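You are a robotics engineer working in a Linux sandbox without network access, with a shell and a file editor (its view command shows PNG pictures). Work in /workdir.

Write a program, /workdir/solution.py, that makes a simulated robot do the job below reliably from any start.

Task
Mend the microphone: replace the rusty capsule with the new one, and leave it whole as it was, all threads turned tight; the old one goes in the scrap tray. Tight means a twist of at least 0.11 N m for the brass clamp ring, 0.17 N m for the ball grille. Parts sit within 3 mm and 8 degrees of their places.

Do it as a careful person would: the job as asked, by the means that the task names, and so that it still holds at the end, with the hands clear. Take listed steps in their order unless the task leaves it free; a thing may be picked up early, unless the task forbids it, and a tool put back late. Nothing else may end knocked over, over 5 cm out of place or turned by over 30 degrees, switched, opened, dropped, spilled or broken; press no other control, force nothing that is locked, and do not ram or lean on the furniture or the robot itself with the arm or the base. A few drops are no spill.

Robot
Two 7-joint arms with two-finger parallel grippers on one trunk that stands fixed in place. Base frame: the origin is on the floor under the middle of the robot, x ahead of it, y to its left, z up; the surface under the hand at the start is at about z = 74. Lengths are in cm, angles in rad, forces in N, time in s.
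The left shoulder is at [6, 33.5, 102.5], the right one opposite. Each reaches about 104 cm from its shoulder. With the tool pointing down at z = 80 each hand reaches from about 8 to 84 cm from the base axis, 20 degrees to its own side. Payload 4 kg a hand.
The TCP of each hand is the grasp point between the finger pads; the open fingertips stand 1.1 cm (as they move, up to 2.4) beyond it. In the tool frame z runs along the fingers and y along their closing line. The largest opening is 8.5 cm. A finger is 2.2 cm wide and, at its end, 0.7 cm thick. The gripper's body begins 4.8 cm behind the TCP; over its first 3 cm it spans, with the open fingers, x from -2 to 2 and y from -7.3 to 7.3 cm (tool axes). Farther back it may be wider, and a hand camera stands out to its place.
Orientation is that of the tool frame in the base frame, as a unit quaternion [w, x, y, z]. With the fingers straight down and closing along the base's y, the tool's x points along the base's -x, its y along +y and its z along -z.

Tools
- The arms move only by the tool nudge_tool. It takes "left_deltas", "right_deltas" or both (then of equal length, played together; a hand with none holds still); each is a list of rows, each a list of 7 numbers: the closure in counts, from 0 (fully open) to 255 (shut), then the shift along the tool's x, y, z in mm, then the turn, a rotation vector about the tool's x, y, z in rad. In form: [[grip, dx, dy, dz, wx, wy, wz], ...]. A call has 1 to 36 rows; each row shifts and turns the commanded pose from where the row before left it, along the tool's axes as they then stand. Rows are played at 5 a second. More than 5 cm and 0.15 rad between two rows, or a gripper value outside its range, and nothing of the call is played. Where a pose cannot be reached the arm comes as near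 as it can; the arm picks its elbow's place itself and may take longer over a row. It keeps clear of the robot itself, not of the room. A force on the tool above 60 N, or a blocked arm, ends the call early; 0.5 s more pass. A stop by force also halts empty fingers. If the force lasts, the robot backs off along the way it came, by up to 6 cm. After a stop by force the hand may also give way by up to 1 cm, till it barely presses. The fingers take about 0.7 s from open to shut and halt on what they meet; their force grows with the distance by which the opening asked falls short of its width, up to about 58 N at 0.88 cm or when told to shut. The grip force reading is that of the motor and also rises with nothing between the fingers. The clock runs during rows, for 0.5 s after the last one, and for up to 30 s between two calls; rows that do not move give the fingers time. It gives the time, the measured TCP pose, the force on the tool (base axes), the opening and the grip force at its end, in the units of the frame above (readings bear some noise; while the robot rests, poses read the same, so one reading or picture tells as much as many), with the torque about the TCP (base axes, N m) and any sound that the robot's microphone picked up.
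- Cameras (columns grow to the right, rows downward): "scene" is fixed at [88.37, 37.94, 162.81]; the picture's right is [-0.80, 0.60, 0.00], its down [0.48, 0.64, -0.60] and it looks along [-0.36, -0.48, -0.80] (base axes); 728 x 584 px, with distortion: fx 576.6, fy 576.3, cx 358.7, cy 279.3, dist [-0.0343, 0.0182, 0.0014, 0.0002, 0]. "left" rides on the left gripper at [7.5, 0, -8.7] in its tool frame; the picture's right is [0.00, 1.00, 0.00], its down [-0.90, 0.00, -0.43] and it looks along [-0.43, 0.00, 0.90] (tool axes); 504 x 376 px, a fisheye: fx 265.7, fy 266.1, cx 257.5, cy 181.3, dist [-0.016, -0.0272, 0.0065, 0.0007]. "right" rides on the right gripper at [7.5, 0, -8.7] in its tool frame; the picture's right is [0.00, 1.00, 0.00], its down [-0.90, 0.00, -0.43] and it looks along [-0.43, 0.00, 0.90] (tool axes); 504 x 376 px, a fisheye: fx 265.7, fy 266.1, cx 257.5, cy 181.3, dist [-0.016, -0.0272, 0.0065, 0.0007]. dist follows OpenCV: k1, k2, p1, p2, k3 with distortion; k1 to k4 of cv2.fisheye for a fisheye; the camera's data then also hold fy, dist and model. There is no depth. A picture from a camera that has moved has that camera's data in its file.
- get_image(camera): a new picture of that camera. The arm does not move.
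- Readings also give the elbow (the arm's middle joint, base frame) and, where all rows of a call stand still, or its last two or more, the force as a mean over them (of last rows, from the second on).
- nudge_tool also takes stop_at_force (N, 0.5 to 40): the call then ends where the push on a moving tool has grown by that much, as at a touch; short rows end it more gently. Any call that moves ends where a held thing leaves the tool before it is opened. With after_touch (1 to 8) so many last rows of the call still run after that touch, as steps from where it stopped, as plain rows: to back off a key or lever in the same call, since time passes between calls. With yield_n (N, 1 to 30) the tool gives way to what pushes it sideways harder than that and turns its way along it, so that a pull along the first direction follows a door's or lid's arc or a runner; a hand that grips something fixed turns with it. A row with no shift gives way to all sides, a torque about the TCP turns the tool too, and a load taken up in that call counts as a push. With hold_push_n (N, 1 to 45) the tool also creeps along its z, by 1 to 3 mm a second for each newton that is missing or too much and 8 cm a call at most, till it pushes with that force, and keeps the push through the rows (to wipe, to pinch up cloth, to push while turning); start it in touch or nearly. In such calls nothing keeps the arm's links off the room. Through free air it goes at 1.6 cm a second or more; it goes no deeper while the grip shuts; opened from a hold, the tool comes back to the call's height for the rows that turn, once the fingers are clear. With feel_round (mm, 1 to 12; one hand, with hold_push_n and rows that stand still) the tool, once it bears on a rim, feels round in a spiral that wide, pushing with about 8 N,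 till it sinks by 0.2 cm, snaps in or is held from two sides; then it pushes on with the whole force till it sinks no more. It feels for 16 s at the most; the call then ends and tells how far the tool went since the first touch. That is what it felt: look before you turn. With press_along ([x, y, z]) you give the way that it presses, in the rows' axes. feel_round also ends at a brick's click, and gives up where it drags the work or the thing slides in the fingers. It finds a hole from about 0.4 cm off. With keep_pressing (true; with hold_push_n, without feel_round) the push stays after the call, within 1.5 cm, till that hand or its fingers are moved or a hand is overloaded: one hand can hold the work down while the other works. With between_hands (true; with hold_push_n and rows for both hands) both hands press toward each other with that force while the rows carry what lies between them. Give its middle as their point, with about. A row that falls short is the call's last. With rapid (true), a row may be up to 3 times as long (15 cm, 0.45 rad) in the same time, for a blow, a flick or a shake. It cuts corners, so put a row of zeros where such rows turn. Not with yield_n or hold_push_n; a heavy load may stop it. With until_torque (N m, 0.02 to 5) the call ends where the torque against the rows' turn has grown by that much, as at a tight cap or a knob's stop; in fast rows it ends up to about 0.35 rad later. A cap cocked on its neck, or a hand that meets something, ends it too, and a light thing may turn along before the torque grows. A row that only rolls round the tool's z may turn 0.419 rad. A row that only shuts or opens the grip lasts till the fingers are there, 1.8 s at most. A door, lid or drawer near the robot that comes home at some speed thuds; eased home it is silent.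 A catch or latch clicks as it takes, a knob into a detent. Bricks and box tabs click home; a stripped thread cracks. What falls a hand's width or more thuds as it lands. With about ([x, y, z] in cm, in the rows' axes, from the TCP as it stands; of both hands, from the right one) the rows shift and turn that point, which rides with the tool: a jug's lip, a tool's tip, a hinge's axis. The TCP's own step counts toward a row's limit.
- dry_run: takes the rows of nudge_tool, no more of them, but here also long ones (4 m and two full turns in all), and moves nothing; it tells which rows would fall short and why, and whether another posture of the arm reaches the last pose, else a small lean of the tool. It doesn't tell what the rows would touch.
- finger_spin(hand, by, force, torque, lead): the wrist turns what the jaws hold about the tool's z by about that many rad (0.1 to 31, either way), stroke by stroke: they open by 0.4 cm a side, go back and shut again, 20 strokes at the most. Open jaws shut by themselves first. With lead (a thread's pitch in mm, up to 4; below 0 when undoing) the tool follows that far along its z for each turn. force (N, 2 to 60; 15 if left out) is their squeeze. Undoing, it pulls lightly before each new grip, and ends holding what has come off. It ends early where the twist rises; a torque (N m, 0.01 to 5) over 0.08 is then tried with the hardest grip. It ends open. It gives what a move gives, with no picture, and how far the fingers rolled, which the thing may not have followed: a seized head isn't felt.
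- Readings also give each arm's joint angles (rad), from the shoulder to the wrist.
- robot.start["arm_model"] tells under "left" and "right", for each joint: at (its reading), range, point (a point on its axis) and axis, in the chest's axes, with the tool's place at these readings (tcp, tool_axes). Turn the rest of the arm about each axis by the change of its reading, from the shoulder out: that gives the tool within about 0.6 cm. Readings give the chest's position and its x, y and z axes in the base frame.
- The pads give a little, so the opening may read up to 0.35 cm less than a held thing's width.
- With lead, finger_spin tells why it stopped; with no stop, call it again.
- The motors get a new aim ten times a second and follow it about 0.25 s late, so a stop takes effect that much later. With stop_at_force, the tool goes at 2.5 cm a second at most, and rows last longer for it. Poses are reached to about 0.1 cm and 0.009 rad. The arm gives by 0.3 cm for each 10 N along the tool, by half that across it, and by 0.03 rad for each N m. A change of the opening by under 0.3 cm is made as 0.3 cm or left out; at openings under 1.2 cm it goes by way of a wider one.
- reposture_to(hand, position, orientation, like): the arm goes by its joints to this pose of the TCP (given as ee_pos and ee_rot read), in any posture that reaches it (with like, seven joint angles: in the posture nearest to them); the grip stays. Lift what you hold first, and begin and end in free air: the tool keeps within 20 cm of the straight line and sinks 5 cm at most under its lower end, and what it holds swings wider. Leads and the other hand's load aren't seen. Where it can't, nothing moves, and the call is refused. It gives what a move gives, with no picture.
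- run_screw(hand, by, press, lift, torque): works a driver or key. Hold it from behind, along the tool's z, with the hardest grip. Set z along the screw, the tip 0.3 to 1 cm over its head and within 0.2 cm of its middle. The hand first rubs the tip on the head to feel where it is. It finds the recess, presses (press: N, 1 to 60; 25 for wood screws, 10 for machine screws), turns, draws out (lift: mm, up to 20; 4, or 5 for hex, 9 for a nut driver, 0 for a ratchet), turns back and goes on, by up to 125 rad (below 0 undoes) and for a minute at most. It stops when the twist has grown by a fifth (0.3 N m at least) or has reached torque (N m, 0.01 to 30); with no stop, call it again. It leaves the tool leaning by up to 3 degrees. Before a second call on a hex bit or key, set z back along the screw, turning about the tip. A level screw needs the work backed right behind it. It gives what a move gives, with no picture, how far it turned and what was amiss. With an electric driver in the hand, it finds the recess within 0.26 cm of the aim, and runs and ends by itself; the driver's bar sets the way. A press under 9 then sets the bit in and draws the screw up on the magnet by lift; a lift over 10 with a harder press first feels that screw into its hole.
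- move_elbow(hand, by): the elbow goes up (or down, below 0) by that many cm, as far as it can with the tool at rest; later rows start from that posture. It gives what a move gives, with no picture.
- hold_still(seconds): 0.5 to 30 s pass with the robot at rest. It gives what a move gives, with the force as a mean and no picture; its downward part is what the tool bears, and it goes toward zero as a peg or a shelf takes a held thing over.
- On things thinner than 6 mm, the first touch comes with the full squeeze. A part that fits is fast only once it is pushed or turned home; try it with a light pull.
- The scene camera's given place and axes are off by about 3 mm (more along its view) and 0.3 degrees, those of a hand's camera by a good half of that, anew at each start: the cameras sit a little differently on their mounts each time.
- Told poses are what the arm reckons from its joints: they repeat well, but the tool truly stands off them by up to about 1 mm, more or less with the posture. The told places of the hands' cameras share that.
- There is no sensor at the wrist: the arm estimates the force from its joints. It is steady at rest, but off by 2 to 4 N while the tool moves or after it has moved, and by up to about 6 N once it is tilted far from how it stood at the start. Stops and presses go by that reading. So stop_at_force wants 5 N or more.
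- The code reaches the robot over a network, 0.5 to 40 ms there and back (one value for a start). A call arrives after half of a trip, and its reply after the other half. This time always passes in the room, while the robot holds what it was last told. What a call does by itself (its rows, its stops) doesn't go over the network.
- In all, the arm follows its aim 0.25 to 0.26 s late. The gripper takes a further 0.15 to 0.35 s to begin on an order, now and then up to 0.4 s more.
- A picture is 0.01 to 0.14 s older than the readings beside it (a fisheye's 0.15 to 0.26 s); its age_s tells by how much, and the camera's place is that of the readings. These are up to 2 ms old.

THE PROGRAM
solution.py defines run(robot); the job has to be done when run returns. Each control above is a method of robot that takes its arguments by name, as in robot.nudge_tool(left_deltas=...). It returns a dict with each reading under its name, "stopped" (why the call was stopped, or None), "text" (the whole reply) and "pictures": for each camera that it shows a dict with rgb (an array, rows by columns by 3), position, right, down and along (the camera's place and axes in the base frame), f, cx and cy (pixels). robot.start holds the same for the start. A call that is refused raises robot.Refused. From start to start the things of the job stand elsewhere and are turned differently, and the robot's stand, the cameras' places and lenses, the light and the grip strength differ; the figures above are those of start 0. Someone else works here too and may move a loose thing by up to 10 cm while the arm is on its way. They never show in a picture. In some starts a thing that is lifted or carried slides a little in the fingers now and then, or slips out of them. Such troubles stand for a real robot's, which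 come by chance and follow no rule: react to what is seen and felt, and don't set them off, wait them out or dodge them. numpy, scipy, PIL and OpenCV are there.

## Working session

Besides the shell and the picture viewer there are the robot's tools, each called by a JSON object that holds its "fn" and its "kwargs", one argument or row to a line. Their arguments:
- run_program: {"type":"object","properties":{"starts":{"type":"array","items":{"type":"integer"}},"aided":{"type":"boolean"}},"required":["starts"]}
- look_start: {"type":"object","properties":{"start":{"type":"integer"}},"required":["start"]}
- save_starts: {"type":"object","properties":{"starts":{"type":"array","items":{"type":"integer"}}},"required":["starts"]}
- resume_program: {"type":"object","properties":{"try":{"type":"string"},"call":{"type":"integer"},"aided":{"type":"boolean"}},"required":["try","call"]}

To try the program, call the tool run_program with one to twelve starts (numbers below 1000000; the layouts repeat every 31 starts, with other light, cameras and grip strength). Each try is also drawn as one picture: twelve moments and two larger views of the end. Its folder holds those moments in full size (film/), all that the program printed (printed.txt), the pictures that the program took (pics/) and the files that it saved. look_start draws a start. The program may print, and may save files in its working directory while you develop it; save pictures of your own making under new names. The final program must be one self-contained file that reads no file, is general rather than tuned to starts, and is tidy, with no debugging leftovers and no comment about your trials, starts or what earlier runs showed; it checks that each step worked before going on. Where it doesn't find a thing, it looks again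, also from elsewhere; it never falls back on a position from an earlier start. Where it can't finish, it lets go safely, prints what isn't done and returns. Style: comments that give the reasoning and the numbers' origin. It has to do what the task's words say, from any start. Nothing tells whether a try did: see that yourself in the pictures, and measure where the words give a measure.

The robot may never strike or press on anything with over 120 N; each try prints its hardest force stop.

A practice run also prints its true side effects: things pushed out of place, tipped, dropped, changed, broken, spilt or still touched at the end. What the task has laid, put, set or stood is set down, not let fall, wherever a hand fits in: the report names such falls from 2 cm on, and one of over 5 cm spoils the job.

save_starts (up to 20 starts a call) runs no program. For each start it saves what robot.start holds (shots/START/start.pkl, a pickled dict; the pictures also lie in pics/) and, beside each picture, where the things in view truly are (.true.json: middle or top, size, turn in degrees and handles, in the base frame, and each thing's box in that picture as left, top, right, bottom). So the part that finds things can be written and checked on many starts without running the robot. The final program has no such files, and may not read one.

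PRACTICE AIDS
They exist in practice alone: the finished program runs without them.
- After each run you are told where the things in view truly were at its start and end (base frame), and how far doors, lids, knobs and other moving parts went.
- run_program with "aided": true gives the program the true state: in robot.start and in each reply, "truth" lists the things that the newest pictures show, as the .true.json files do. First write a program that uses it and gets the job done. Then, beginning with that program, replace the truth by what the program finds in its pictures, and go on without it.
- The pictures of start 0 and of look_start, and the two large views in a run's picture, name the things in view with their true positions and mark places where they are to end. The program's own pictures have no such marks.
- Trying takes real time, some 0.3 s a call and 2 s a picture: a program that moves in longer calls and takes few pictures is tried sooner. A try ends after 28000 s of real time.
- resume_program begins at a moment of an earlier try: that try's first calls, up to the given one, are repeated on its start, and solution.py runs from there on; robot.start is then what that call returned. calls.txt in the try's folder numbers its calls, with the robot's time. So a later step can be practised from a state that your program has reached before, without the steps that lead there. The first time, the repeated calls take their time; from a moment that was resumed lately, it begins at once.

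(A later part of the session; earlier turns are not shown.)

```bash
cd /workdir; cat src/d_job.py
```

```text
# --------------------------------------------------------------------------------------- the job

HOLD_Z = 83.3  # the left hand's grip: clear of the stand below and of the right fingers above
HANDLE_WIDTH = 3.17  # at that height
SIDEWAYS = np.array([-np.pi / 2, 0, 0])  # the lean that points the left fingers toward -y
LEFT_REST = Pose([45, 42, 115], np.pi / 2, np.zeros(3))  # clear of the tray and the leaflet
RIGHT_REST = Pose([43, -20, 116], 0.0, np.zeros(3))
# Postures for these poses with the elbow up and the shoulder's joints in the middle of their ranges.
LEFT_JOINTS = [-0.3, 0.2, -0.1, 1.3, 0.0, 1.65, 1.8]
RIGHT_JOINTS = [0.0, 0.3, -0.6, 1.3, 0.2, 1.65, 2.6]
FRONT = -np.pi  # the yaw that puts the right camera in front, away from the leaflet
OVER_LEAFLET = 110.0  # the leaflet stands between robot and microphone, and is 26.5 cm high
OVER_GRILLE = 95.5  # with the TCP here the fingertips clear the whole microphone
CLEAR = 94.5  # the foot of a carried part: 2.7 cm over the opened microphone, since it may slide in the fingers
PITCH = 0.09  # of both threads
THREAD = {RING: 12.0, GRILLE: 15.0}  # their free run: a little under two, and two and a half turns
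TIGHT = {RING: 0.11, GRILLE: 0.17}  # as the task asks
GRIP = {GRILLE: FIRM, FILTER: 0, RING: FIRM, OLD: HARD, NEW: HARD}  # the capsules are pulled and pushed by friction
SEEN = 0.2  # the least quality of a fit from close by: a blurred thing gets 0.3, the bare table under 0.1


def top(stack):
    return max(part.seat + part.height for part in stack)


class Job:
    def __init__(self, robot):
        self.link = Link(robot)
        self.left, self.right = self.link.arms
        self.camera = np.array([7.5, 0.0, -8.7])  # the right camera's place in the tool's axes
        self.places = {}  # where the things on the table were last seen or left
        self.stack = [NECK, OLD, RING, FILTER, GRILLE]  # what is on the microphone
        self.axis = None  # the microphone's axis, as the right arm reckons places
        self.held = None  # the part that the right hand carries
        self.way_in = []  # the poses by which the left hand has come to the handle
        self.hold_z = None  # the left hand's height while it holds the handle
        self.left_offset = np.zeros(2)  # what the left arm reckons differently
        self.troubled = False  # whether the last step was broken off

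    # Looking

    def look(self):
        # The picture's own place is up to 1.5 mm off the TCP's reading, by which the arm is steered.
        picture = self.link.picture("right")
        return View(picture, self.right.place + self.right.axes @ self.camera)

    def travel(self, xy, z=None, yaw=FRONT, jaws=None):
        """Take the right hand up, across at a height that clears everything in front of the leaflet, and down to z."""
        here = self.right.aim.place
        high = CLEAR + self.held.hold if self.held else OVER_GRILLE
        high = max(high, z or high) if self.axis is not None else OVER_LEAFLET
        rise = [Pose(at(here, high)), Pose()] if here[2] < high - 0.3 else []
        sink = [Pose(at(xy, z))] if z and z < high else []
        self.right.go(*rise, Pose(at(xy, high), yaw, jaws=jaws), *sink)

    def spot(self, view, thing):
        """A thing's fit in a view, or None. From afar, the new capsule is told by its block and its gold top."""
        if thing is NEW and (block := view.find(BLOCK)):
            self.places[BLOCK] = block.place[:2]
            if view.coloured(NEW, at(block.place, IN_BLOCK)) > 0.1:
                return block._replace(place=at(block.place, IN_BLOCK))
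        return view.find(thing)

    def lookouts(self, thing):
        """Places from which to look for a thing, the likeliest first; 5 cm short, so the fingers don't hide it."""
        if thing in self.places:
            yield self.places[thing] - (5 * (thing is TRAY), 0), None
        if fit := self.spot(View(self.link.picture("scene")), thing):
            yield fit.place[:2], None
        middle = np.array([60.0, 0.0]) if self.axis is None else self.axis
        for offset in ((0, -15), (0, 8), (-2, -35), (8, -20)):
            yield middle + offset, 103

    def search(self, thing):
        for xy, z in self.lookouts(thing):
            if self.axis is not None:
                xy = np.array([max(xy[0], self.axis[0] - 16), xy[1]])  # keep off the leaflet
            self.travel(xy, z, jaws=None if self.held else OPEN)
            view = self.look()
            if fit := self.spot(view, thing):
                self.places[thing] = fit.place[:2]
                return fit, view
        raise Trouble(f"the {thing.name} wasn't found")

    def survey(self):
        """Find stand, block and tray roughly, and bring the right hand over the microphone."""
        for camera in ("scene", "left", "right"):  # the last is the most exact
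            view = View(self.link.robot.start["pictures"][camera])
            self.places.update({thing: fit.place[:2] for thing in (STAND, BLOCK, TRAY) if (fit := view.find(thing))})
        if BLOCK in self.places:
            self.places[NEW] = self.places[BLOCK]
        self.left.take_posture(LEFT_REST, LEFT_JOINTS)
        self.right.take_posture(RIGHT_REST, RIGHT_JOINTS)
        if STAND not in self.places:
            self.search(STAND)
        self.travel(self.places[STAND], 100, 0.0)
        self.axis = self.places[STAND]

    def see_stand(self, view, leeway):
        stand = view.find(STAND)
        if stand is None or length(stand.place[:2] - self.axis) > leeway:
            self.axis = self.places[STAND] = (stand or self.search(STAND)[0]).place[:2]
            raise Trouble("the microphone isn't where it was")
        return stand

    def see_head(self, view, xy):
        head = self.stack[-1]
        fit = view.fit(head.shape, at(xy, head.seat), reach=0.7)
        if fit.quality < SEEN:
            raise Trouble(f"the {head.name} wasn't seen on the microphone")
        return fit.place[:2]

    def calibrate(self):
        """Two looks from opposite sides: their mean is the axis, half their difference the camera's error.

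        The camera's error in height shows in the size of the stand's foot.
        """
        views, feet = [], []
        for yaw in (0.0, FRONT):
            self.travel(self.axis, 94.5, yaw, jaws=OPEN)
            views.append(self.look())
            feet.append(views[-1].fit(STAND.shape, self.see_stand(views[-1], 2.0).place, lift=True).place)
            self.axis = np.mean(feet, 0)[:2]
        lower = np.mean(feet, 0)[2] - TABLE
        for view in views:
            view.eye -= lower * UP
        first, second = (self.see_head(view, foot) for view, foot in zip(views, feet))
        self.axis = self.places[STAND] = (first + second) / 2
        self.camera += self.right.axes.T @ at(self.axis - second, -lower)

    # Holding the handle

    def beside(self, gap, z=HOLD_Z, lean=SIDEWAYS):
        return Pose(at(self.axis + self.left_offset + (0, gap), z), np.pi / 2, lean)

    def steady(self):
        """Grip the handle from the left, while the right camera watches that it stays where and as it is."""
        if self.hold_z:
            return
        left = self.left
        self.calibrate()
        # The camera's mount reaches 5.3 cm down, so the hand stays higher till that has passed the tray.
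        for leg in ([self.beside(20, 110, SIDEWAYS / 2), self.beside(12, 96)], [self.beside(5, HOLD_Z + 1.5)]):
            self.way_in += leg
            left.go(*leg)
            self.see_stand(self.look(), 1.0)
        left.go(self.beside(0), Pose(jaws=HANDLE_WIDTH + 0.6), step=2)
        if not left.squeeze(HANDLE_WIDTH, HARD):
            raise Trouble("the left hand missed the handle")
        self.link.strength = float(left.reading("finger_force"))
        upright = self.axis
        self.axis = self.see_head(self.look(), upright)
        for _ in range(2):
            if length(self.axis - upright) > 0.12:
                # The grip has tipped the handle; the head follows the hand about one to one.
                left.play(Pose(left.aim.place + at(upright - self.axis, 0), lean=SIDEWAYS))
                self.axis = self.see_head(self.look(), upright)
        self.left_offset = left.place[:2] - (self.axis + upright) / 2
        self.hold_z = left.place[2]

    def press_handle(self, force):
        """Press the handle into its stand; held sideways, the left hand gives by 0.055 cm a newton."""
        self.left.play(Pose(at(self.left.aim.place, self.hold_z - 0.055 * force), lean=self.left.aim.lean))

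    def release(self):
        left = self.left
        if self.hold_z:
            self.press_handle(0)
        self.hold_z = None
        if self.way_in:
            left.go(Pose(jaws=OPEN))
            left.go(*self.way_in[::-1], LEFT_REST)
        self.way_in = []

    # Parts on the table

    def grip(self, part, force=None):
        # Foam gives way and the fingers follow it, but only as far as needed: squashed flat, it catches on the capsule.
        gives = (0.25, 0.55, 0.85) if part is FILTER else (0,)
        if not any(self.right.squeeze(part.width - give, force or GRIP[part]) for give in gives):
            raise Trouble(f"the {part.name} wasn't gripped")

    def check_held(self):
        if not self.right.holds(self.held.width):
            raise Trouble(f"the {self.held.name} has left the fingers")

    def free_spot(self, view):
        """The nearest place to the right of the microphone with room for a part and the open hand."""
        def far(xy):
            return np.linalg.norm(PLAN - xy, axis=2)

        bare = cv2.morphologyEx((view.plan(view.table) > 0.5).astype(np.uint8), cv2.MORPH_CLOSE, np.ones((3, 3), np.uint8))
        room = cv2.distanceTransform(bare, cv2.DIST_L2, 5) * CELL
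        # The open hand is 7.3 cm wide to each side, the grille 2.6 cm; the camera stands out by 10 cm.
        crowd = np.maximum(0, 10.5 - np.min([far(xy) for xy in self.places.values()], 0)) + np.maximum(0, 5.5 - room)
        stretch = far(self.right.shoulder[:2])
        cost = far(self.axis) + 8 * crowd + np.maximum(0, stretch - 62)
        cost[(room < 3.5) | (far(self.axis) < 15) | (stretch > 69) | (PLAN[..., 0] < self.axis[0] - 6)
             | (PLAN[..., 1] > self.axis[1] - 6)] = np.inf
        if not np.isfinite(cost.min()):
            raise Trouble("there is no free place on the table")
        return PLAN[np.unravel_index(cost.argmin(), cost.shape)]

    def set_down(self, place):
        """Lower the carried part till its foot meets something at about that place, and let go."""
        arm, part = self.right, self.held
        lean = arm.lean_for(place + (part.hold + 2) * UP)
        tcp = place + rot(lean) @ (part.hold * UP)
        arm.go(Pose(tcp + 8 * UP, lean=lean), Pose(tcp + 2.8 * UP, lean=lean))
        self.check_held()
        for force in (5, 7):  # the force reading wanders by up to 4 N, so an early touch is tried again
            touched = arm.play(Pose(tcp - UP, lean=lean), step=0.35, stop_at_force=force)
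            self.check_held()
            if arm.place[2] < tcp[2] + 0.4:
                break
        if not touched or arm.place[2] > tcp[2] + 1.6:
            raise Trouble(f"the {part.name} found no floor")
        arm.play(Pose(jaws=part.width + 1.6))
        self.held, self.places[part] = None, place[:2]

    def park(self):
        self.travel(self.axis + (-3, -18))
        self.check_held()
        spot = self.free_spot(self.look())
        self.right.go(Pose(at(spot, self.right.aim.place[2])))
        self.set_down(at(spot, TABLE))

    def clearance(self, part, xy, yaw):
        """The room left by the open hand's links (6 cm to each side) and its camera, over a part at this yaw."""
        out, across = axes_of(Pose(yaw=yaw, lean=np.zeros(3))).T[:2, :2]
        links = xy + np.outer(np.linspace(-6, 6, 13), across)
        rooms = [np.linalg.norm(links - place, axis=1).min() - 1.5 - thing.width / 2
                 for thing, place in self.places.items() if thing not in (part, BLOCK, STAND, TRAY)]
        rooms += [np.linalg.norm(links - self.axis, axis=1).min() - 6, length(xy + 8.5 * out - self.axis) - 6]
        return min(rooms + [links[:, 0].min() - (self.axis[0] - 13.5)])  # the leaflet's face, at the links' height

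    def fetch(self, part):
        arm = self.right
        (place, *_), view = self.search(part)
        for other in set(self.places) & {GRILLE, FILTER, RING} - {part}:
            if fit := view.find(other):
                self.places[other] = fit.place[:2]
        rooms = {i: min(1.0, self.clearance(part, place[:2], FRONT + i * np.pi / 6)) for i in (0, 1, -1, 2, -2, 3, -3)}
        first = max(rooms, key=rooms.get)
        self.travel(place, place[2] + part.hold + 4, FRONT + first * np.pi / 6)
        view = self.look()
        fit = view.fit(part.shape, place)
        if fit.quality < SEEN or view.coloured(part, fit.place) < 0.15:
            raise Trouble(f"the {part.name} isn't where it was")
        tcp = fit.place + part.hold * UP
        if arm.play(Pose(at(tcp, arm.aim.place[2]), jaws=part.width + 2), Pose(tcp), step=0.5, stop_at_force=10):
            raise Trouble(f"the fingers met something at the {part.name}")
        # Two grips at right angles put the part on the tool's axis.
        second = next((i for i in (first + 3, first - 3) if rooms.get(i, 0) > 0.3), None)
        if second is not None:
            arm.squeeze(part.width, min(LIGHT, GRIP[part]))
            arm.play(Pose(jaws=part.width + 1.2), Pose(yaw=FRONT + second * np.pi / 6))
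        self.grip(part)
        self.held = part
        del self.places[part]
        arm.go(arm.raised(3), step=1.5)
        self.check_held()

    # Taking apart

    def straddle(self, part, yaw):
        self.travel(self.axis, yaw=yaw, jaws=part.width + 2)
        if self.right.play(Pose(at(self.axis, part.seat + part.hold)), step=0.5, stop_at_force=12):
            raise Trouble(f"the fingers met something at the {part.name}")

    def unscrew(self, part):
        arm, left = self.right, self.left
        self.press_handle(8)
        self.straddle(part, arm.yaw_at(-ROLL_END + 0.2))
        z = part.seat + part.hold
        for stroke in range(7):
            self.grip(part, FIRM if stroke < 4 else HARD)
            gap, end = arm.place[2] - left.place[2], arm.yaw_at(ROLL_END)
            rise = PITCH * (end - arm.aim.yaw) / (2 * np.pi)
            # At the top of its thread a part blocks unless it is drawn up, so each stroke draws it by 1.5 mm,
            # and the first is preceded by a pull, in case it has dropped back there.
            turn = [Pose(at(self.axis, z + 0.15), arm.aim.yaw + 0.25), Pose(at(self.axis, z + rise + 0.15), end)]
            z += rise
            for poses in [turn] if stroke else [[], turn]:
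                arm.play(*poses, Pose(at(self.axis, z + 0.6)))
                if arm.place[2] - left.place[2] - gap > 0.35:  # on its thread, the hands part by 0.2 cm at most
                    return
            arm.go(Pose(at(self.axis, z)), Pose(jaws=part.width + 1.2), Pose(yaw=arm.yaw_at(-ROLL_END)))
        raise Trouble(f"the {part.name} doesn't come off")

    def pull(self, part):
        """Pull the hands apart in steps of about 5 N; True once the capsule follows freely."""
        arm, left = self.right, self.left
        self.grip(part)
        start, z, rest = arm.aim, arm.place[2], arm.force[2]
        self.link.sounds = ""
        for _ in range(9):
            self.link.play({arm: arm.path([arm.raised(0.25)], 0.126), left: left.path([left.raised(-0.25)], 0.126)})
            if free := "pop" in self.link.sounds or (arm.place[2] - z > 0.6 and rest - arm.force[2] < 5):
                break
        else:
            arm.play(start, Pose(jaws=part.width + 2))
        self.press_handle(0)
        return free

    def unplug(self, part):
        arm = self.right
        self.straddle(part, FRONT)
        if self.pull(part):
            return
        # Stretched far out, the shoulder has only 12 N to spare for a pull. A lean of 0.55 rad draws the
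        # wrist in by 16 cm; the TCP then stands a little higher and nearer, so that the pads meet the capsule.
        out = unit(at(self.axis - arm.shoulder[:2], 0))
        slanted = Pose(at(self.axis, OVER_GRILLE) - 0.4 * out, FRONT + np.arctan2(out[1], out[0]), 0.55 * np.cross(out, UP))
        arm.go(Pose(at(self.axis, OVER_GRILLE)), slanted)
        if arm.play(arm.raised(part.seat + part.hold + 0.25 - OVER_GRILLE), step=0.5, stop_at_force=12):
            raise Trouble(f"the fingers met something at the {part.name}")
        if not self.pull(part):
            raise Trouble(f"the {part.name} doesn't come out")
        arm.play(arm.raised(2), step=0.5)

    def take_off(self, part):
        arm = self.right
        self.steady()
        if part in TIGHT:
            self.unscrew(part)
        elif part is FILTER:
            self.press_handle(10)
            self.straddle(part, FRONT)
            self.grip(part, LIGHT)
        else:
            self.unplug(part)
        over = max(top(self.stack[:-1]) + 1.2 + part.hold, arm.aim.place[2])
        limit = 30 if part is FILTER else 15  # the foam may cling to the capsule with up to 20 N
        if arm.play(Pose(at(self.axis, over)), step=0.5, stop_at_force=limit) and arm.holds(part.width):
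            raise Trouble(f"the {part.name} is still fast")
        self.held = self.stack.pop()
        self.check_held()

    def remove(self, part):
        if part in self.stack:
            self.take_off(part)
            self.park()

    def in_tray(self):
        """Whether something inside the tray's walls isn't red; standing or lying, the capsule fills a disc 2 cm wide."""
        tray, view = self.search(TRAY)
        inside = (np.abs((PLAN - tray.place[:2]) @ tray.turn[:2, :2]) < (5.8, 3.8)).all(2)
        return share(inside & (view.plan(view.colours["red"], TRAY_FLOOR + 1) < 0.5), 1.0).max() > 0.5

    def find_tray(self):
        """Look for the tray, then again from nearer, till two looks agree."""
        for _ in range(3):
            tray, _ = self.search(TRAY)
            self.travel(tray.place[:2] - (3, 0), 88)
            near = self.look().find(TRAY)
            if near and length(near.place - tray.place) < 1.5:
                return near
        raise Trouble("the scrap tray doesn't stay in one place")

    def scrap(self):
        if OLD in self.stack:
            self.take_off(OLD)
        self.release()  # the tray lies under the left arm
        if not self.held:
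            if self.in_tray():
                return
            self.fetch(OLD)
        self.set_down(at(self.find_tray().place, TRAY_FLOOR))
        if not self.in_tray():
            raise Trouble("the rusty capsule isn't in the tray")

    # Putting together

    def sag(self):
        """How far the carried part has slid down in the fingers; to the hand's camera, that looks like a shift toward it."""
        arm, part = self.right, self.held
        if part is FILTER:
            return 0.4  # squashed foam has no fixed outline, so it just gets some leeway
        foot = arm.place + part.hold * arm.axes[:, 2]
        toward, across, _ = (self.look().fit(part.shape, foot, rot(arm.aim.lean), 1.2).place - foot) @ arm.axes
        if abs(toward) > 1.0 or abs(across) > 0.45:
            raise Trouble(f"the {part.name} has slid in the fingers")
        return max(0.0, 1.15 * toward)  # the camera is 8.7 cm behind the TCP and 7.5 cm beside it

    def lower_on(self, part, yaw):
        """Lower the carried part along the axis till it bears on its thread or seat, up to 0.3 cm over its place."""
        def sinks(xy, force):
            low = min(home, arm.place[2]) - 0.6
            arm.play(Pose(at(xy, (arm.place[2] + low) / 2)), Pose(at(xy, low)), step=0.3, stop_at_force=force)
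            self.check_held()
            return arm.place[2] < home + sag + 0.6

        arm, home = self.right, part.seat + part.hold
        self.travel(self.axis, yaw=yaw)
        self.check_held()
        sag = self.sag()
        arm.go(Pose(at(self.axis, top(self.stack) + part.hold + sag + 0.7)), step=1.5)
        # The squashed filter springs back as it goes over the capsule, and that is felt as a touch.
        down = sinks(self.axis, 6) or (part is FILTER and sinks(self.axis, 10))
        if not down:
            # The spiral leaves the commanded pose up to 0.8 cm off; the touch after it sets that right.
            arm.play(Pose(), Pose(), hold_push_n=10, feel_round=4)
            down = sinks(arm.place, 6)
        if not down or arm.opening < part.width - 0.25:
            raise Trouble(f"the {part.name} doesn't go down")
        self.stack.append(part)
        self.held = None

    def push_home(self):
        """Press in steps of about 5 N till the capsule snaps in; that takes up to 45 N."""
        arm = self.right
        start, rest = arm.aim.place, arm.force[2]
        for _ in range(12):
            if "snap" in self.link.sounds or arm.force[2] - rest > 45:
                break
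            arm.play(arm.raised(-0.3), step=0.15)
        arm.play(Pose(start), Pose(jaws=NEW.width + 2))
        return "snap" in self.link.sounds

    def plug_in(self):
        self.link.sounds = ""
        self.lower_on(NEW, self.right.aim.yaw)
        if self.push_home():
            return
        # A weak grip slides down the capsule; the shut fingertips can push on its top instead.
        z = top([NEW]) + 2.4
        self.right.go(Pose(at(self.axis, z + 1.5)), Pose(jaws=0))
        self.right.play(Pose(at(self.axis, z - 0.5)), step=0.3, stop_at_force=6)
        if not self.push_home():
            raise Trouble("the new capsule doesn't snap in")

    def screw_on(self, part):
        arm, left = self.right, self.left
        self.lower_on(part, 0.0)
        z = part.seat + part.hold + 0.25
        arm.go(Pose(jaws=part.width + 1.2), Pose(at(self.axis, z)))  # so that it settles square, in case it has slid
        # Over the last half rad the twist grows to twice what is asked. Then the thread blocks, and what is
        # left of a stroke may turn the handle in the left hand; so the last strokes are short.
        short = 0.15
        turned, twist, stopped = 0.0, 0.0, False
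        while turned < THREAD[part] + 3 * np.pi:
            self.grip(part, LIGHT if part is GRILLE else FIRM)
            # While the arm moves, its torque reading wanders by up to 0.25 N m, so a stop proves nothing,
            # and a short stroke follows it.
            free = 0 if stopped else THREAD[part] - turned
            start = arm.aim.yaw
            end = max(arm.yaw_at(-ROLL_END), start - max(free, short))
            sink = PITCH * (start - end) / (2 * np.pi)
            stopped = arm.play(Pose(at(self.axis, z - 0.12)), Pose(at(self.axis, z - 0.12 - sink), end),
                               **(dict(until_torque=0.45) if free > short else dict(roll=0.05)))
            turned += start - arm.aim.yaw
            z -= PITCH * (start - arm.aim.yaw) / (2 * np.pi)
            # At rest, the twist is what both arms lose as the jaws open. That is good to 0.05 N m, so it
            # takes two strokes whose mean is 0.07 N m more than is asked.
            loaded = arm.twist - left.twist
            arm.play(Pose(jaws=part.width + 1.2))
            before, twist = twist, (loaded - arm.twist + left.twist) / 2
            if (before + twist) / 2 > TIGHT[part] + 0.07:
                if turned < THREAD[part] - np.pi:
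                    raise Trouble(f"the {part.name} has jammed after {turned:.1f} rad")
                return print(f"The {part.name} is tight: {max(before, twist):.2f} N m after {turned:.1f} rad.")
            if arm.aim.yaw - arm.yaw_at(-ROLL_END) < 3 * short:
                back = min(arm.yaw_at(ROLL_END), arm.aim.yaw + max(0, THREAD[part] - turned) + 2.5)
                arm.go(Pose(at(self.axis, z), back))
        raise Trouble(f"the {part.name} doesn't get tight")

    def mount(self, part):
        self.steady()
        self.remove(part)  # after a failed try it comes off again, for a fresh grip on the table
        self.fetch(part)
        if part in TIGHT:
            self.screw_on(part)
        elif part is FILTER:
            self.lower_on(part, self.right.aim.yaw)
            self.right.play(Pose(jaws=part.width + 2))
            self.travel(self.axis, yaw=self.right.aim.yaw)
            view = self.look()
            if view.coloured(part, at(self.axis, part.seat)) < 0.7:
                self.held = self.stack.pop()
                raise Trouble(f"the {part.name} hasn't stayed on")
        else:
            self.plug_in()

    def inspect(self):
        """Let go of the handle, and see that the microphone stands by itself."""
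        self.travel(self.axis, jaws=OPEN)
        self.release()
        view = self.look()
        self.see_head(view, self.see_stand(view, 1.0).place)

    # The whole

    def recover(self, keep):
        """Get the right hand clear and, but for the part to keep, empty; find out what has become of a lost part."""
        arm, part = self.right, self.held
        self.link.call("hold_still", seconds=1.5)  # while a part slides, the grip reads slack
        if not self.hold_z:
            self.release()
        if part and arm.holds(part.width):
            return None if part is keep else self.park()
        self.held = None
        arm.play(Pose(jaws=min(OPEN, arm.opening + 2)))
        if self.hold_z:
            self.press_handle(0)  # a pull may have lifted it
        if self.axis is not None:
            self.travel(arm.aim.place, yaw=arm.aim.yaw)
        if part:
            self.places[part] = arm.aim.place[:2]
            if self.hold_z and length(self.places[part] - self.axis) < 2:
                self.straddle(part, FRONT)
                if arm.squeeze(part.width, FIRM):
                    self.stack.append(part)
                arm.play(Pose(jaws=part.width + 2))

    def attempt(self, step, *arguments):
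        for _ in range(5):
            try:
                if self.troubled:
                    self.recover(keep=OLD if step == self.scrap else None)
                self.troubled = False
                step(*arguments)
                return True
            except Trouble as trouble:
                self.troubled = True
                print(f"Trouble: {trouble}.")
        return False

    def leave(self):
        self.release()
        if self.axis is not None:
            self.travel(self.axis + (0, -10), 103, jaws=OPEN)

    def run(self):
        steps = [("finding the microphone", self.survey)]
        steps += [(f"taking off the {part.name}", self.remove, part) for part in (GRILLE, FILTER, RING)]
        steps += [("putting the rusty capsule in the tray", self.scrap)]
        steps += [(f"fitting the {part.name}", self.mount, part) for part in (NEW, RING, FILTER, GRILLE)]
        steps += [("leaving the microphone in its stand", self.inspect)]
        undone, blocked = [], False
        for name, step, *arguments in steps:
            if blocked or not self.attempt(step, *arguments):
                undone.append(name)
                # Once the rusty capsule is out, the microphone can be put together wherever that has ended.
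                blocked = blocked or step != self.scrap or OLD in self.stack
        if not self.attempt(self.leave):
            undone.append("taking the hands clear")
        print(f"Not done: {', '.join(undone)}." if undone else "The microphone is mended.")


def run(robot):
    Job(robot).run()
```

```bash
cd /workdir; ls runs/038_start233 runs/038_start233/pics | head -80; cat dev/lg.sh; cat dev/log.py; cat runs/038_start233/states.txt | cut -c1-400; wc -l runs/038_start233/log.txt
```

```text
runs/038_start233:
calls.txt
end_left.pkl
end_right.pkl
end_scene.pkl
film
film.png
joints.pk
log.txt
p005.pkl
p007.pkl
p009.pkl
p011.pkl
p014.pkl
p032.pkl
p043.pkl
p062.pkl
p063.pkl
p064.pkl
p081.pkl
p083.pkl
p088.pkl
p090.pkl
p092.pkl
p094.pkl
p096.pkl
p099.pkl
p101.pkl
p103.pkl
p108.pkl
p120.pkl
p122.pkl
p127.pkl
p128.pkl
p129.pkl
p135.pkl
p137.pkl
p144.pkl
p149.pkl
p150.pkl
p151.pkl
p154.pkl
p160.pkl
p162.pkl
p169.pkl
p174.pkl
p175.pkl
p176.pkl
p179.pkl
p185.pkl
p187.pkl
p194.pkl
p199.pkl
p200.pkl
p201.pkl
p204.pkl
p210.pkl
p212.pkl
p219.pkl
p224.pkl
p225.pkl
p226.pkl
p229.pkl
pics
printed.txt
solution.py
states.txt

runs/038_start233/pics:
000_left.json
000_left.png
000_right.json
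000_right.png
000_scene.json
000_scene.png
006_right.json
006_right.png
009_right.json
009_right.png
011_right.json
#!/bin/bash
# lg.sh run from to : compact log
awk -v a=$2 -v b=$3 '/^#/{n=substr($1,2)+0} n>=a&&n<=b' runs/$1/log.txt | sed -E 's/ Ltz=[-0-9.]+//; s/stopped in row/row/; s/: the force on the tool changed.*//; s/ \(right hand\)//' | cut -c1-${4:-210}


# ---- dev logging (not part of the solution)
import time as _time, pickle as _pickle, traceback as _tb, sys as _sys
_LOG = open('log.txt', 'w')
def _w(s): _LOG.write(s + '\n'); _LOG.flush()
def _where():
    f, names = _sys._getframe(2), []
    while f:
        if isinstance(f.f_locals.get('self'), Job) and not f.f_code.co_name.startswith(('<', '_')) and f.f_code.co_name not in ('run', 'attempt', 'look'):
            p = f.f_locals.get('part')
            names.append(f.f_code.co_name + (':' + p.name.split()[-1] if p else ''))
        f = f.f_back
    return '/'.join(names[::-1])
def _truth(r):
    S = {'ball grille': 'G', 'black pop filter': 'F', 'brass clamp ring': 'R', 'rusty capsule': 'O', 'new capsule': 'N', 'microphone handle': 'H', 'service stand': 'S', 'capsule block': 'B', 'scrap tray': 'T', 'microphone leaflet': 'L'}
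    out = []
    for t in r.get('truth', []):
        if 'centre' in t:
            x = f"{S.get(t['name'], t['name'])}{t['centre']}y{t['yaw']:.0f}t{t['tilt']}".replace(' ', '')
            if _SEEN.get(t['name']) != x: out.append(x)
            _SEEN[t['name']] = x
    return ' '.join(out)
_SEEN = {}
_N = [0]; _J = []; _LAST = [[]]
_call, _picture, _fit = Link.call, Link.picture, View.fit
def _logcall(self, control, **a):
    _t = _time.time(); _call(self, control, **a); r = self.now; _N[0] += 1
    s = f"#{_N[0]} t={r['clock']:.1f} ({_time.time()-_t:.0f}) {_where()}"
    for side in ('right', 'left'):
        if side + '_deltas' in a or (side == 'right' and control != 'nudge_tool'):
            s += f" {side[0].upper()} p={r[side+'_ee_pos']} j7={r[side+'_joint angles'][6]:.2f} f={r[side+'_contact_force']} tz={r[side+'_torque'][2]} w={r[side+'_opening']} ff={r[side+'_finger_force']}".replace(', ', ',')
    if 'left_deltas' not in a: s += f" Lz={r['left_ee_pos'][2]} Lfz={r['left_contact_force'][2]} Ltz={r['left_torque'][2]}"
    if r['stopped']: s += ' STOP ' + r['stopped'][:200]
    for l in r['text'].split('\n'):
        if not l.startswith(('left', 'right', 'chest', 'clock', 'stopped')): s += ' {' + l[:150] + '}'
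    t = _truth(r)
    if t: s += ' TRUTH ' + t
    _w(s); _J.append((_N[0], _where(), r['left_joint angles'], r['right_joint angles']))
    return r
def _logpic(self, camera):
    old = self.now['right_ee_pos']; self.now = {k: v for k, v in self.now.items() if k != 'truth'}
    p = _picture(self, camera); r = self.now; _N[0] += 1
    _w(f"#{_N[0]} PIC {camera} {_where()} {_truth(r)}" + (f" tcp={r['right_ee_pos']}" if r['right_ee_pos'] != old else ''))
    _pickle.dump({'pic': p, 'now': {k: v for k, v in self.now.items() if k not in ('pictures', 'arm_model')}, 'truth': r.get('truth'), 'where': _where(), 'camera': _JOB[0].camera.copy()}, open(f'p{_N[0]:03d}.pkl', 'wb'))
    return p
def _logfit(self, solid, xy, *a, **k):
    out = _fit(self, solid, xy, *a, **k)
    if _sys._getframe(1).f_code.co_name != 'find': _w(f"     fit {_sys._getframe(1).f_code.co_name} {np.round(xy,2)} -> {np.round(out[0],2)} q={out[2]:.2f}")
    return out
_find = View.find
def _logfind(self, thing, *a, **k):
    out = _find(self, thing, *a, **k)
    _w(f"     find {thing.name} " + (f"{np.round(out[0],2)} q={out[2]:.2f}" if out else 'none'))
    return out
View.find = _logfind
Link.call, Link.picture, View.fit = _logcall, _logpic, _logfit
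_print = print
def print(*a):
    _print(*a); _w('PRINT ' + ' '.join(map(str, a)))
    if str(a[0]).startswith('Trouble') and _JOB:
        _JOB[0].link.picture('scene'); _JOB[0].link.picture('right'); _JOB[0].link.picture('left')
_JOB = []; _init = Job.__init__
def _jobinit(self, robot): _init(self, robot); _JOB.append(self)
Job.__init__ = _jobinit
_cal = Job.calibrate
def _logcal(self): _cal(self); _w(f'     calibrated axis {self.axis.round(2)} camera {self.camera.round(2)}')
Job.calibrate = _logcal
_THINGS = dict(GRILLE=GRILLE, FILTER=FILTER, RING=RING, OLD=OLD, NEW=NEW, NECK=NECK, STAND=STAND, BLOCK=BLOCK, TRAY=TRAY)
_NAME = {v: k for k, v in _THINGS.items()}
def _lit(v):
    if isinstance(v, Thing): return _NAME[v]
    if isinstance(v, Pose): return 'Pose(' + ','.join(map(_lit, v)) + ')'
    if isinstance(v, np.ndarray): return f'np.array({v.round(5).tolist()})'
    if isinstance(v, dict): return '{' + ','.join(f'{_lit(k)}:{_lit(x)}' for k, x in v.items()) + '}'
    if isinstance(v, (list, tuple)): return '[' + ','.join(map(_lit, v)) + ']'
    if isinstance(v, (np.floating, float)): return repr(float(v))
    if isinstance(v, np.bool_): return repr(bool(v))
    return repr(v)
_attempt = Job.attempt; _STEP = [0]; _RESUME = {}
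def _logattempt(self, step, *a):
    _STEP[0] += 1
    if _RESUME:
        if _STEP[0] < _RESUME['step']: return True
        if _STEP[0] == _RESUME['step']:
            self.__dict__.update(_RESUME['job']); self.link.strength = _RESUME['strength']; _N[0] = _RESUME['call']
            self.left.aim, self.right.aim = _RESUME['aims']
            if _RESUME.get('sync'): self.left.correct(1.0); self.right.correct(1.0)
            if 'experiment' in globals(): experiment(self); raise SystemExit
    job = {k: v for k, v in self.__dict__.items() if k not in ('link', 'left', 'right')}
    with open('states.txt', 'a') as f:
        f.write('_RESUME = ' + _lit(dict(call=_N[0], step=_STEP[0], job=job, strength=self.link.strength, aims=[self.left.aim, self.right.aim])) + '\n')
    return _attempt(self, step, *a)
Job.attempt = _logattempt
_run = run
def run(robot):
    t0, c0 = _time.time(), _time.process_time()
    _w('start ' + _truth(robot.start))
    try: _run(robot)
    except SystemExit: pass
    except Exception: print(_tb.format_exc()[-900:])
    for c in ('scene', 'right', 'left'):
        r = robot.get_image(camera=c); _w(f'end {c} ' + _truth(r))
        _pickle.dump({'pic': r['pictures'][c], 'truth': r.get('truth')}, open(f'end_{c}.pkl', 'wb'))
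    _pickle.dump({'J': _J, 'model': robot.start.get('arm_model')}, open('joints.pk', 'wb'))
    print(f'real {_time.time()-t0:.0f} s, cpu {_time.process_time()-c0:.0f} s')
_RESUME = {'call':0,'step':1,'job':{'camera':np.array([7.5, 0.0, -8.7]),'places':{},'stack':[NECK,OLD,RING,FILTER,GRILLE],'axis':None,'held':None,'way_in':[],'hold_z':None,'left_offset':np.array([0.0, 0.0]),'troubled':False},'strength':58.0,'aims':[Pose(np.array([42.85, 16.75, 110.84]),0.0,np.array([0.0, -0.002, 0.0]),8.5),Pose(np.array([40.31, -22.14, 113.83]),0.0,np.array([0.002, -0.004, 0.0]),8
_RESUME = {'call':3,'step':2,'job':{'camera':np.array([7.5, 0.0, -8.7]),'places':{STAND:np.array([58.83592, -4.12698]),BLOCK:np.array([59.75983, -24.81888]),TRAY:np.array([52.7058, 11.83979]),NEW:np.array([59.75983, -24.81888])},'stack':[NECK,OLD,RING,FILTER,GRILLE],'axis':np.array([58.83592, -4.12698]),'held':None,'way_in':[],'hold_z':None,'left_offset':np.array([0.0, 0.0]),'troubled':False},'str
_RESUME = {'call':36,'step':3,'job':{'camera':np.array([7.61838, -0.02034, -8.99997]),'places':{STAND:np.array([59.00591, -3.97744]),BLOCK:np.array([59.75983, -24.81888]),TRAY:np.array([52.7058, 11.83979]),NEW:np.array([59.75983, -24.81888]),GRILLE:np.array([66.75, -17.0])},'stack':[NECK,OLD,RING,FILTER],'axis':np.array([59.08931, -3.9903]),'held':None,'way_in':[Pose(np.array([59.00591, 16.02256, 
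_RESUME = {'call':47,'step':4,'job':{'camera':np.array([7.61838, -0.02034, -8.99997]),'places':{STAND:np.array([59.00591, -3.97744]),BLOCK:np.array([59.75983, -24.81888]),TRAY:np.array([52.7058, 11.83979]),NEW:np.array([59.75983, -24.81888]),GRILLE:np.array([66.75, -17.0]),FILTER:np.array([53.25, -18.0])},'stack':[NECK,OLD,RING],'axis':np.array([59.08931, -3.9903]),'held':None,'way_in':[Pose(np.ar
_RESUME = {'call':68,'step':5,'job':{'camera':np.array([7.61838, -0.02034, -8.99997]),'places':{STAND:np.array([59.00591, -3.97744]),BLOCK:np.array([59.75983, -24.81888]),TRAY:np.array([52.7058, 11.83979]),NEW:np.array([59.75983, -24.81888]),GRILLE:np.array([66.75, -17.0]),FILTER:np.array([53.25, -18.0]),RING:np.array([58.771, -6.151])},'stack':[NECK,OLD],'axis':np.array([59.08931, -3.9903]),'held
_RESUME = {'call':88,'step':6,'job':{'camera':np.array([7.61838, -0.02034, -8.99997]),'places':{STAND:np.array([59.00591, -3.97744]),BLOCK:np.array([59.75983, -24.81888]),TRAY:np.array([52.72442, 11.80279]),NEW:np.array([59.75983, -24.81888]),GRILLE:np.array([66.75, -17.0]),FILTER:np.array([53.25, -18.0]),RING:np.array([58.771, -6.151]),OLD:np.array([52.5249, 11.84337])},'stack':[NECK],'axis':np.a
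_RESUME = {'call':118,'step':7,'job':{'camera':np.array([7.61584, 0.01455, -8.99443]),'places':{STAND:np.array([59.11298, -4.0041]),BLOCK:np.array([60.1266, -24.71113]),TRAY:np.array([52.72442, 11.80279]),GRILLE:np.array([67.04507, -17.11406]),FILTER:np.array([51.92608, -23.48088]),RING:np.array([54.54812, -18.33013]),OLD:np.array([52.5249, 11.84337])},'stack':[NECK,NEW],'axis':np.array([59.13233,
_RESUME = {'call':226,'step':8,'job':{'camera':np.array([7.61584, 0.01455, -8.99443]),'places':{STAND:np.array([59.11298, -4.0041]),BLOCK:np.array([60.1266, -24.71113]),TRAY:np.array([52.72442, 11.80279]),GRILLE:np.array([66.95291, -17.02028]),FILTER:np.array([51.91854, -23.40366]),OLD:np.array([52.5249, 11.84337])},'stack':[NECK,NEW],'axis':np.array([59.13233, -4.01485]),'held':RING,'way_in':[Pos
311 runs/038_start233/log.txt
```

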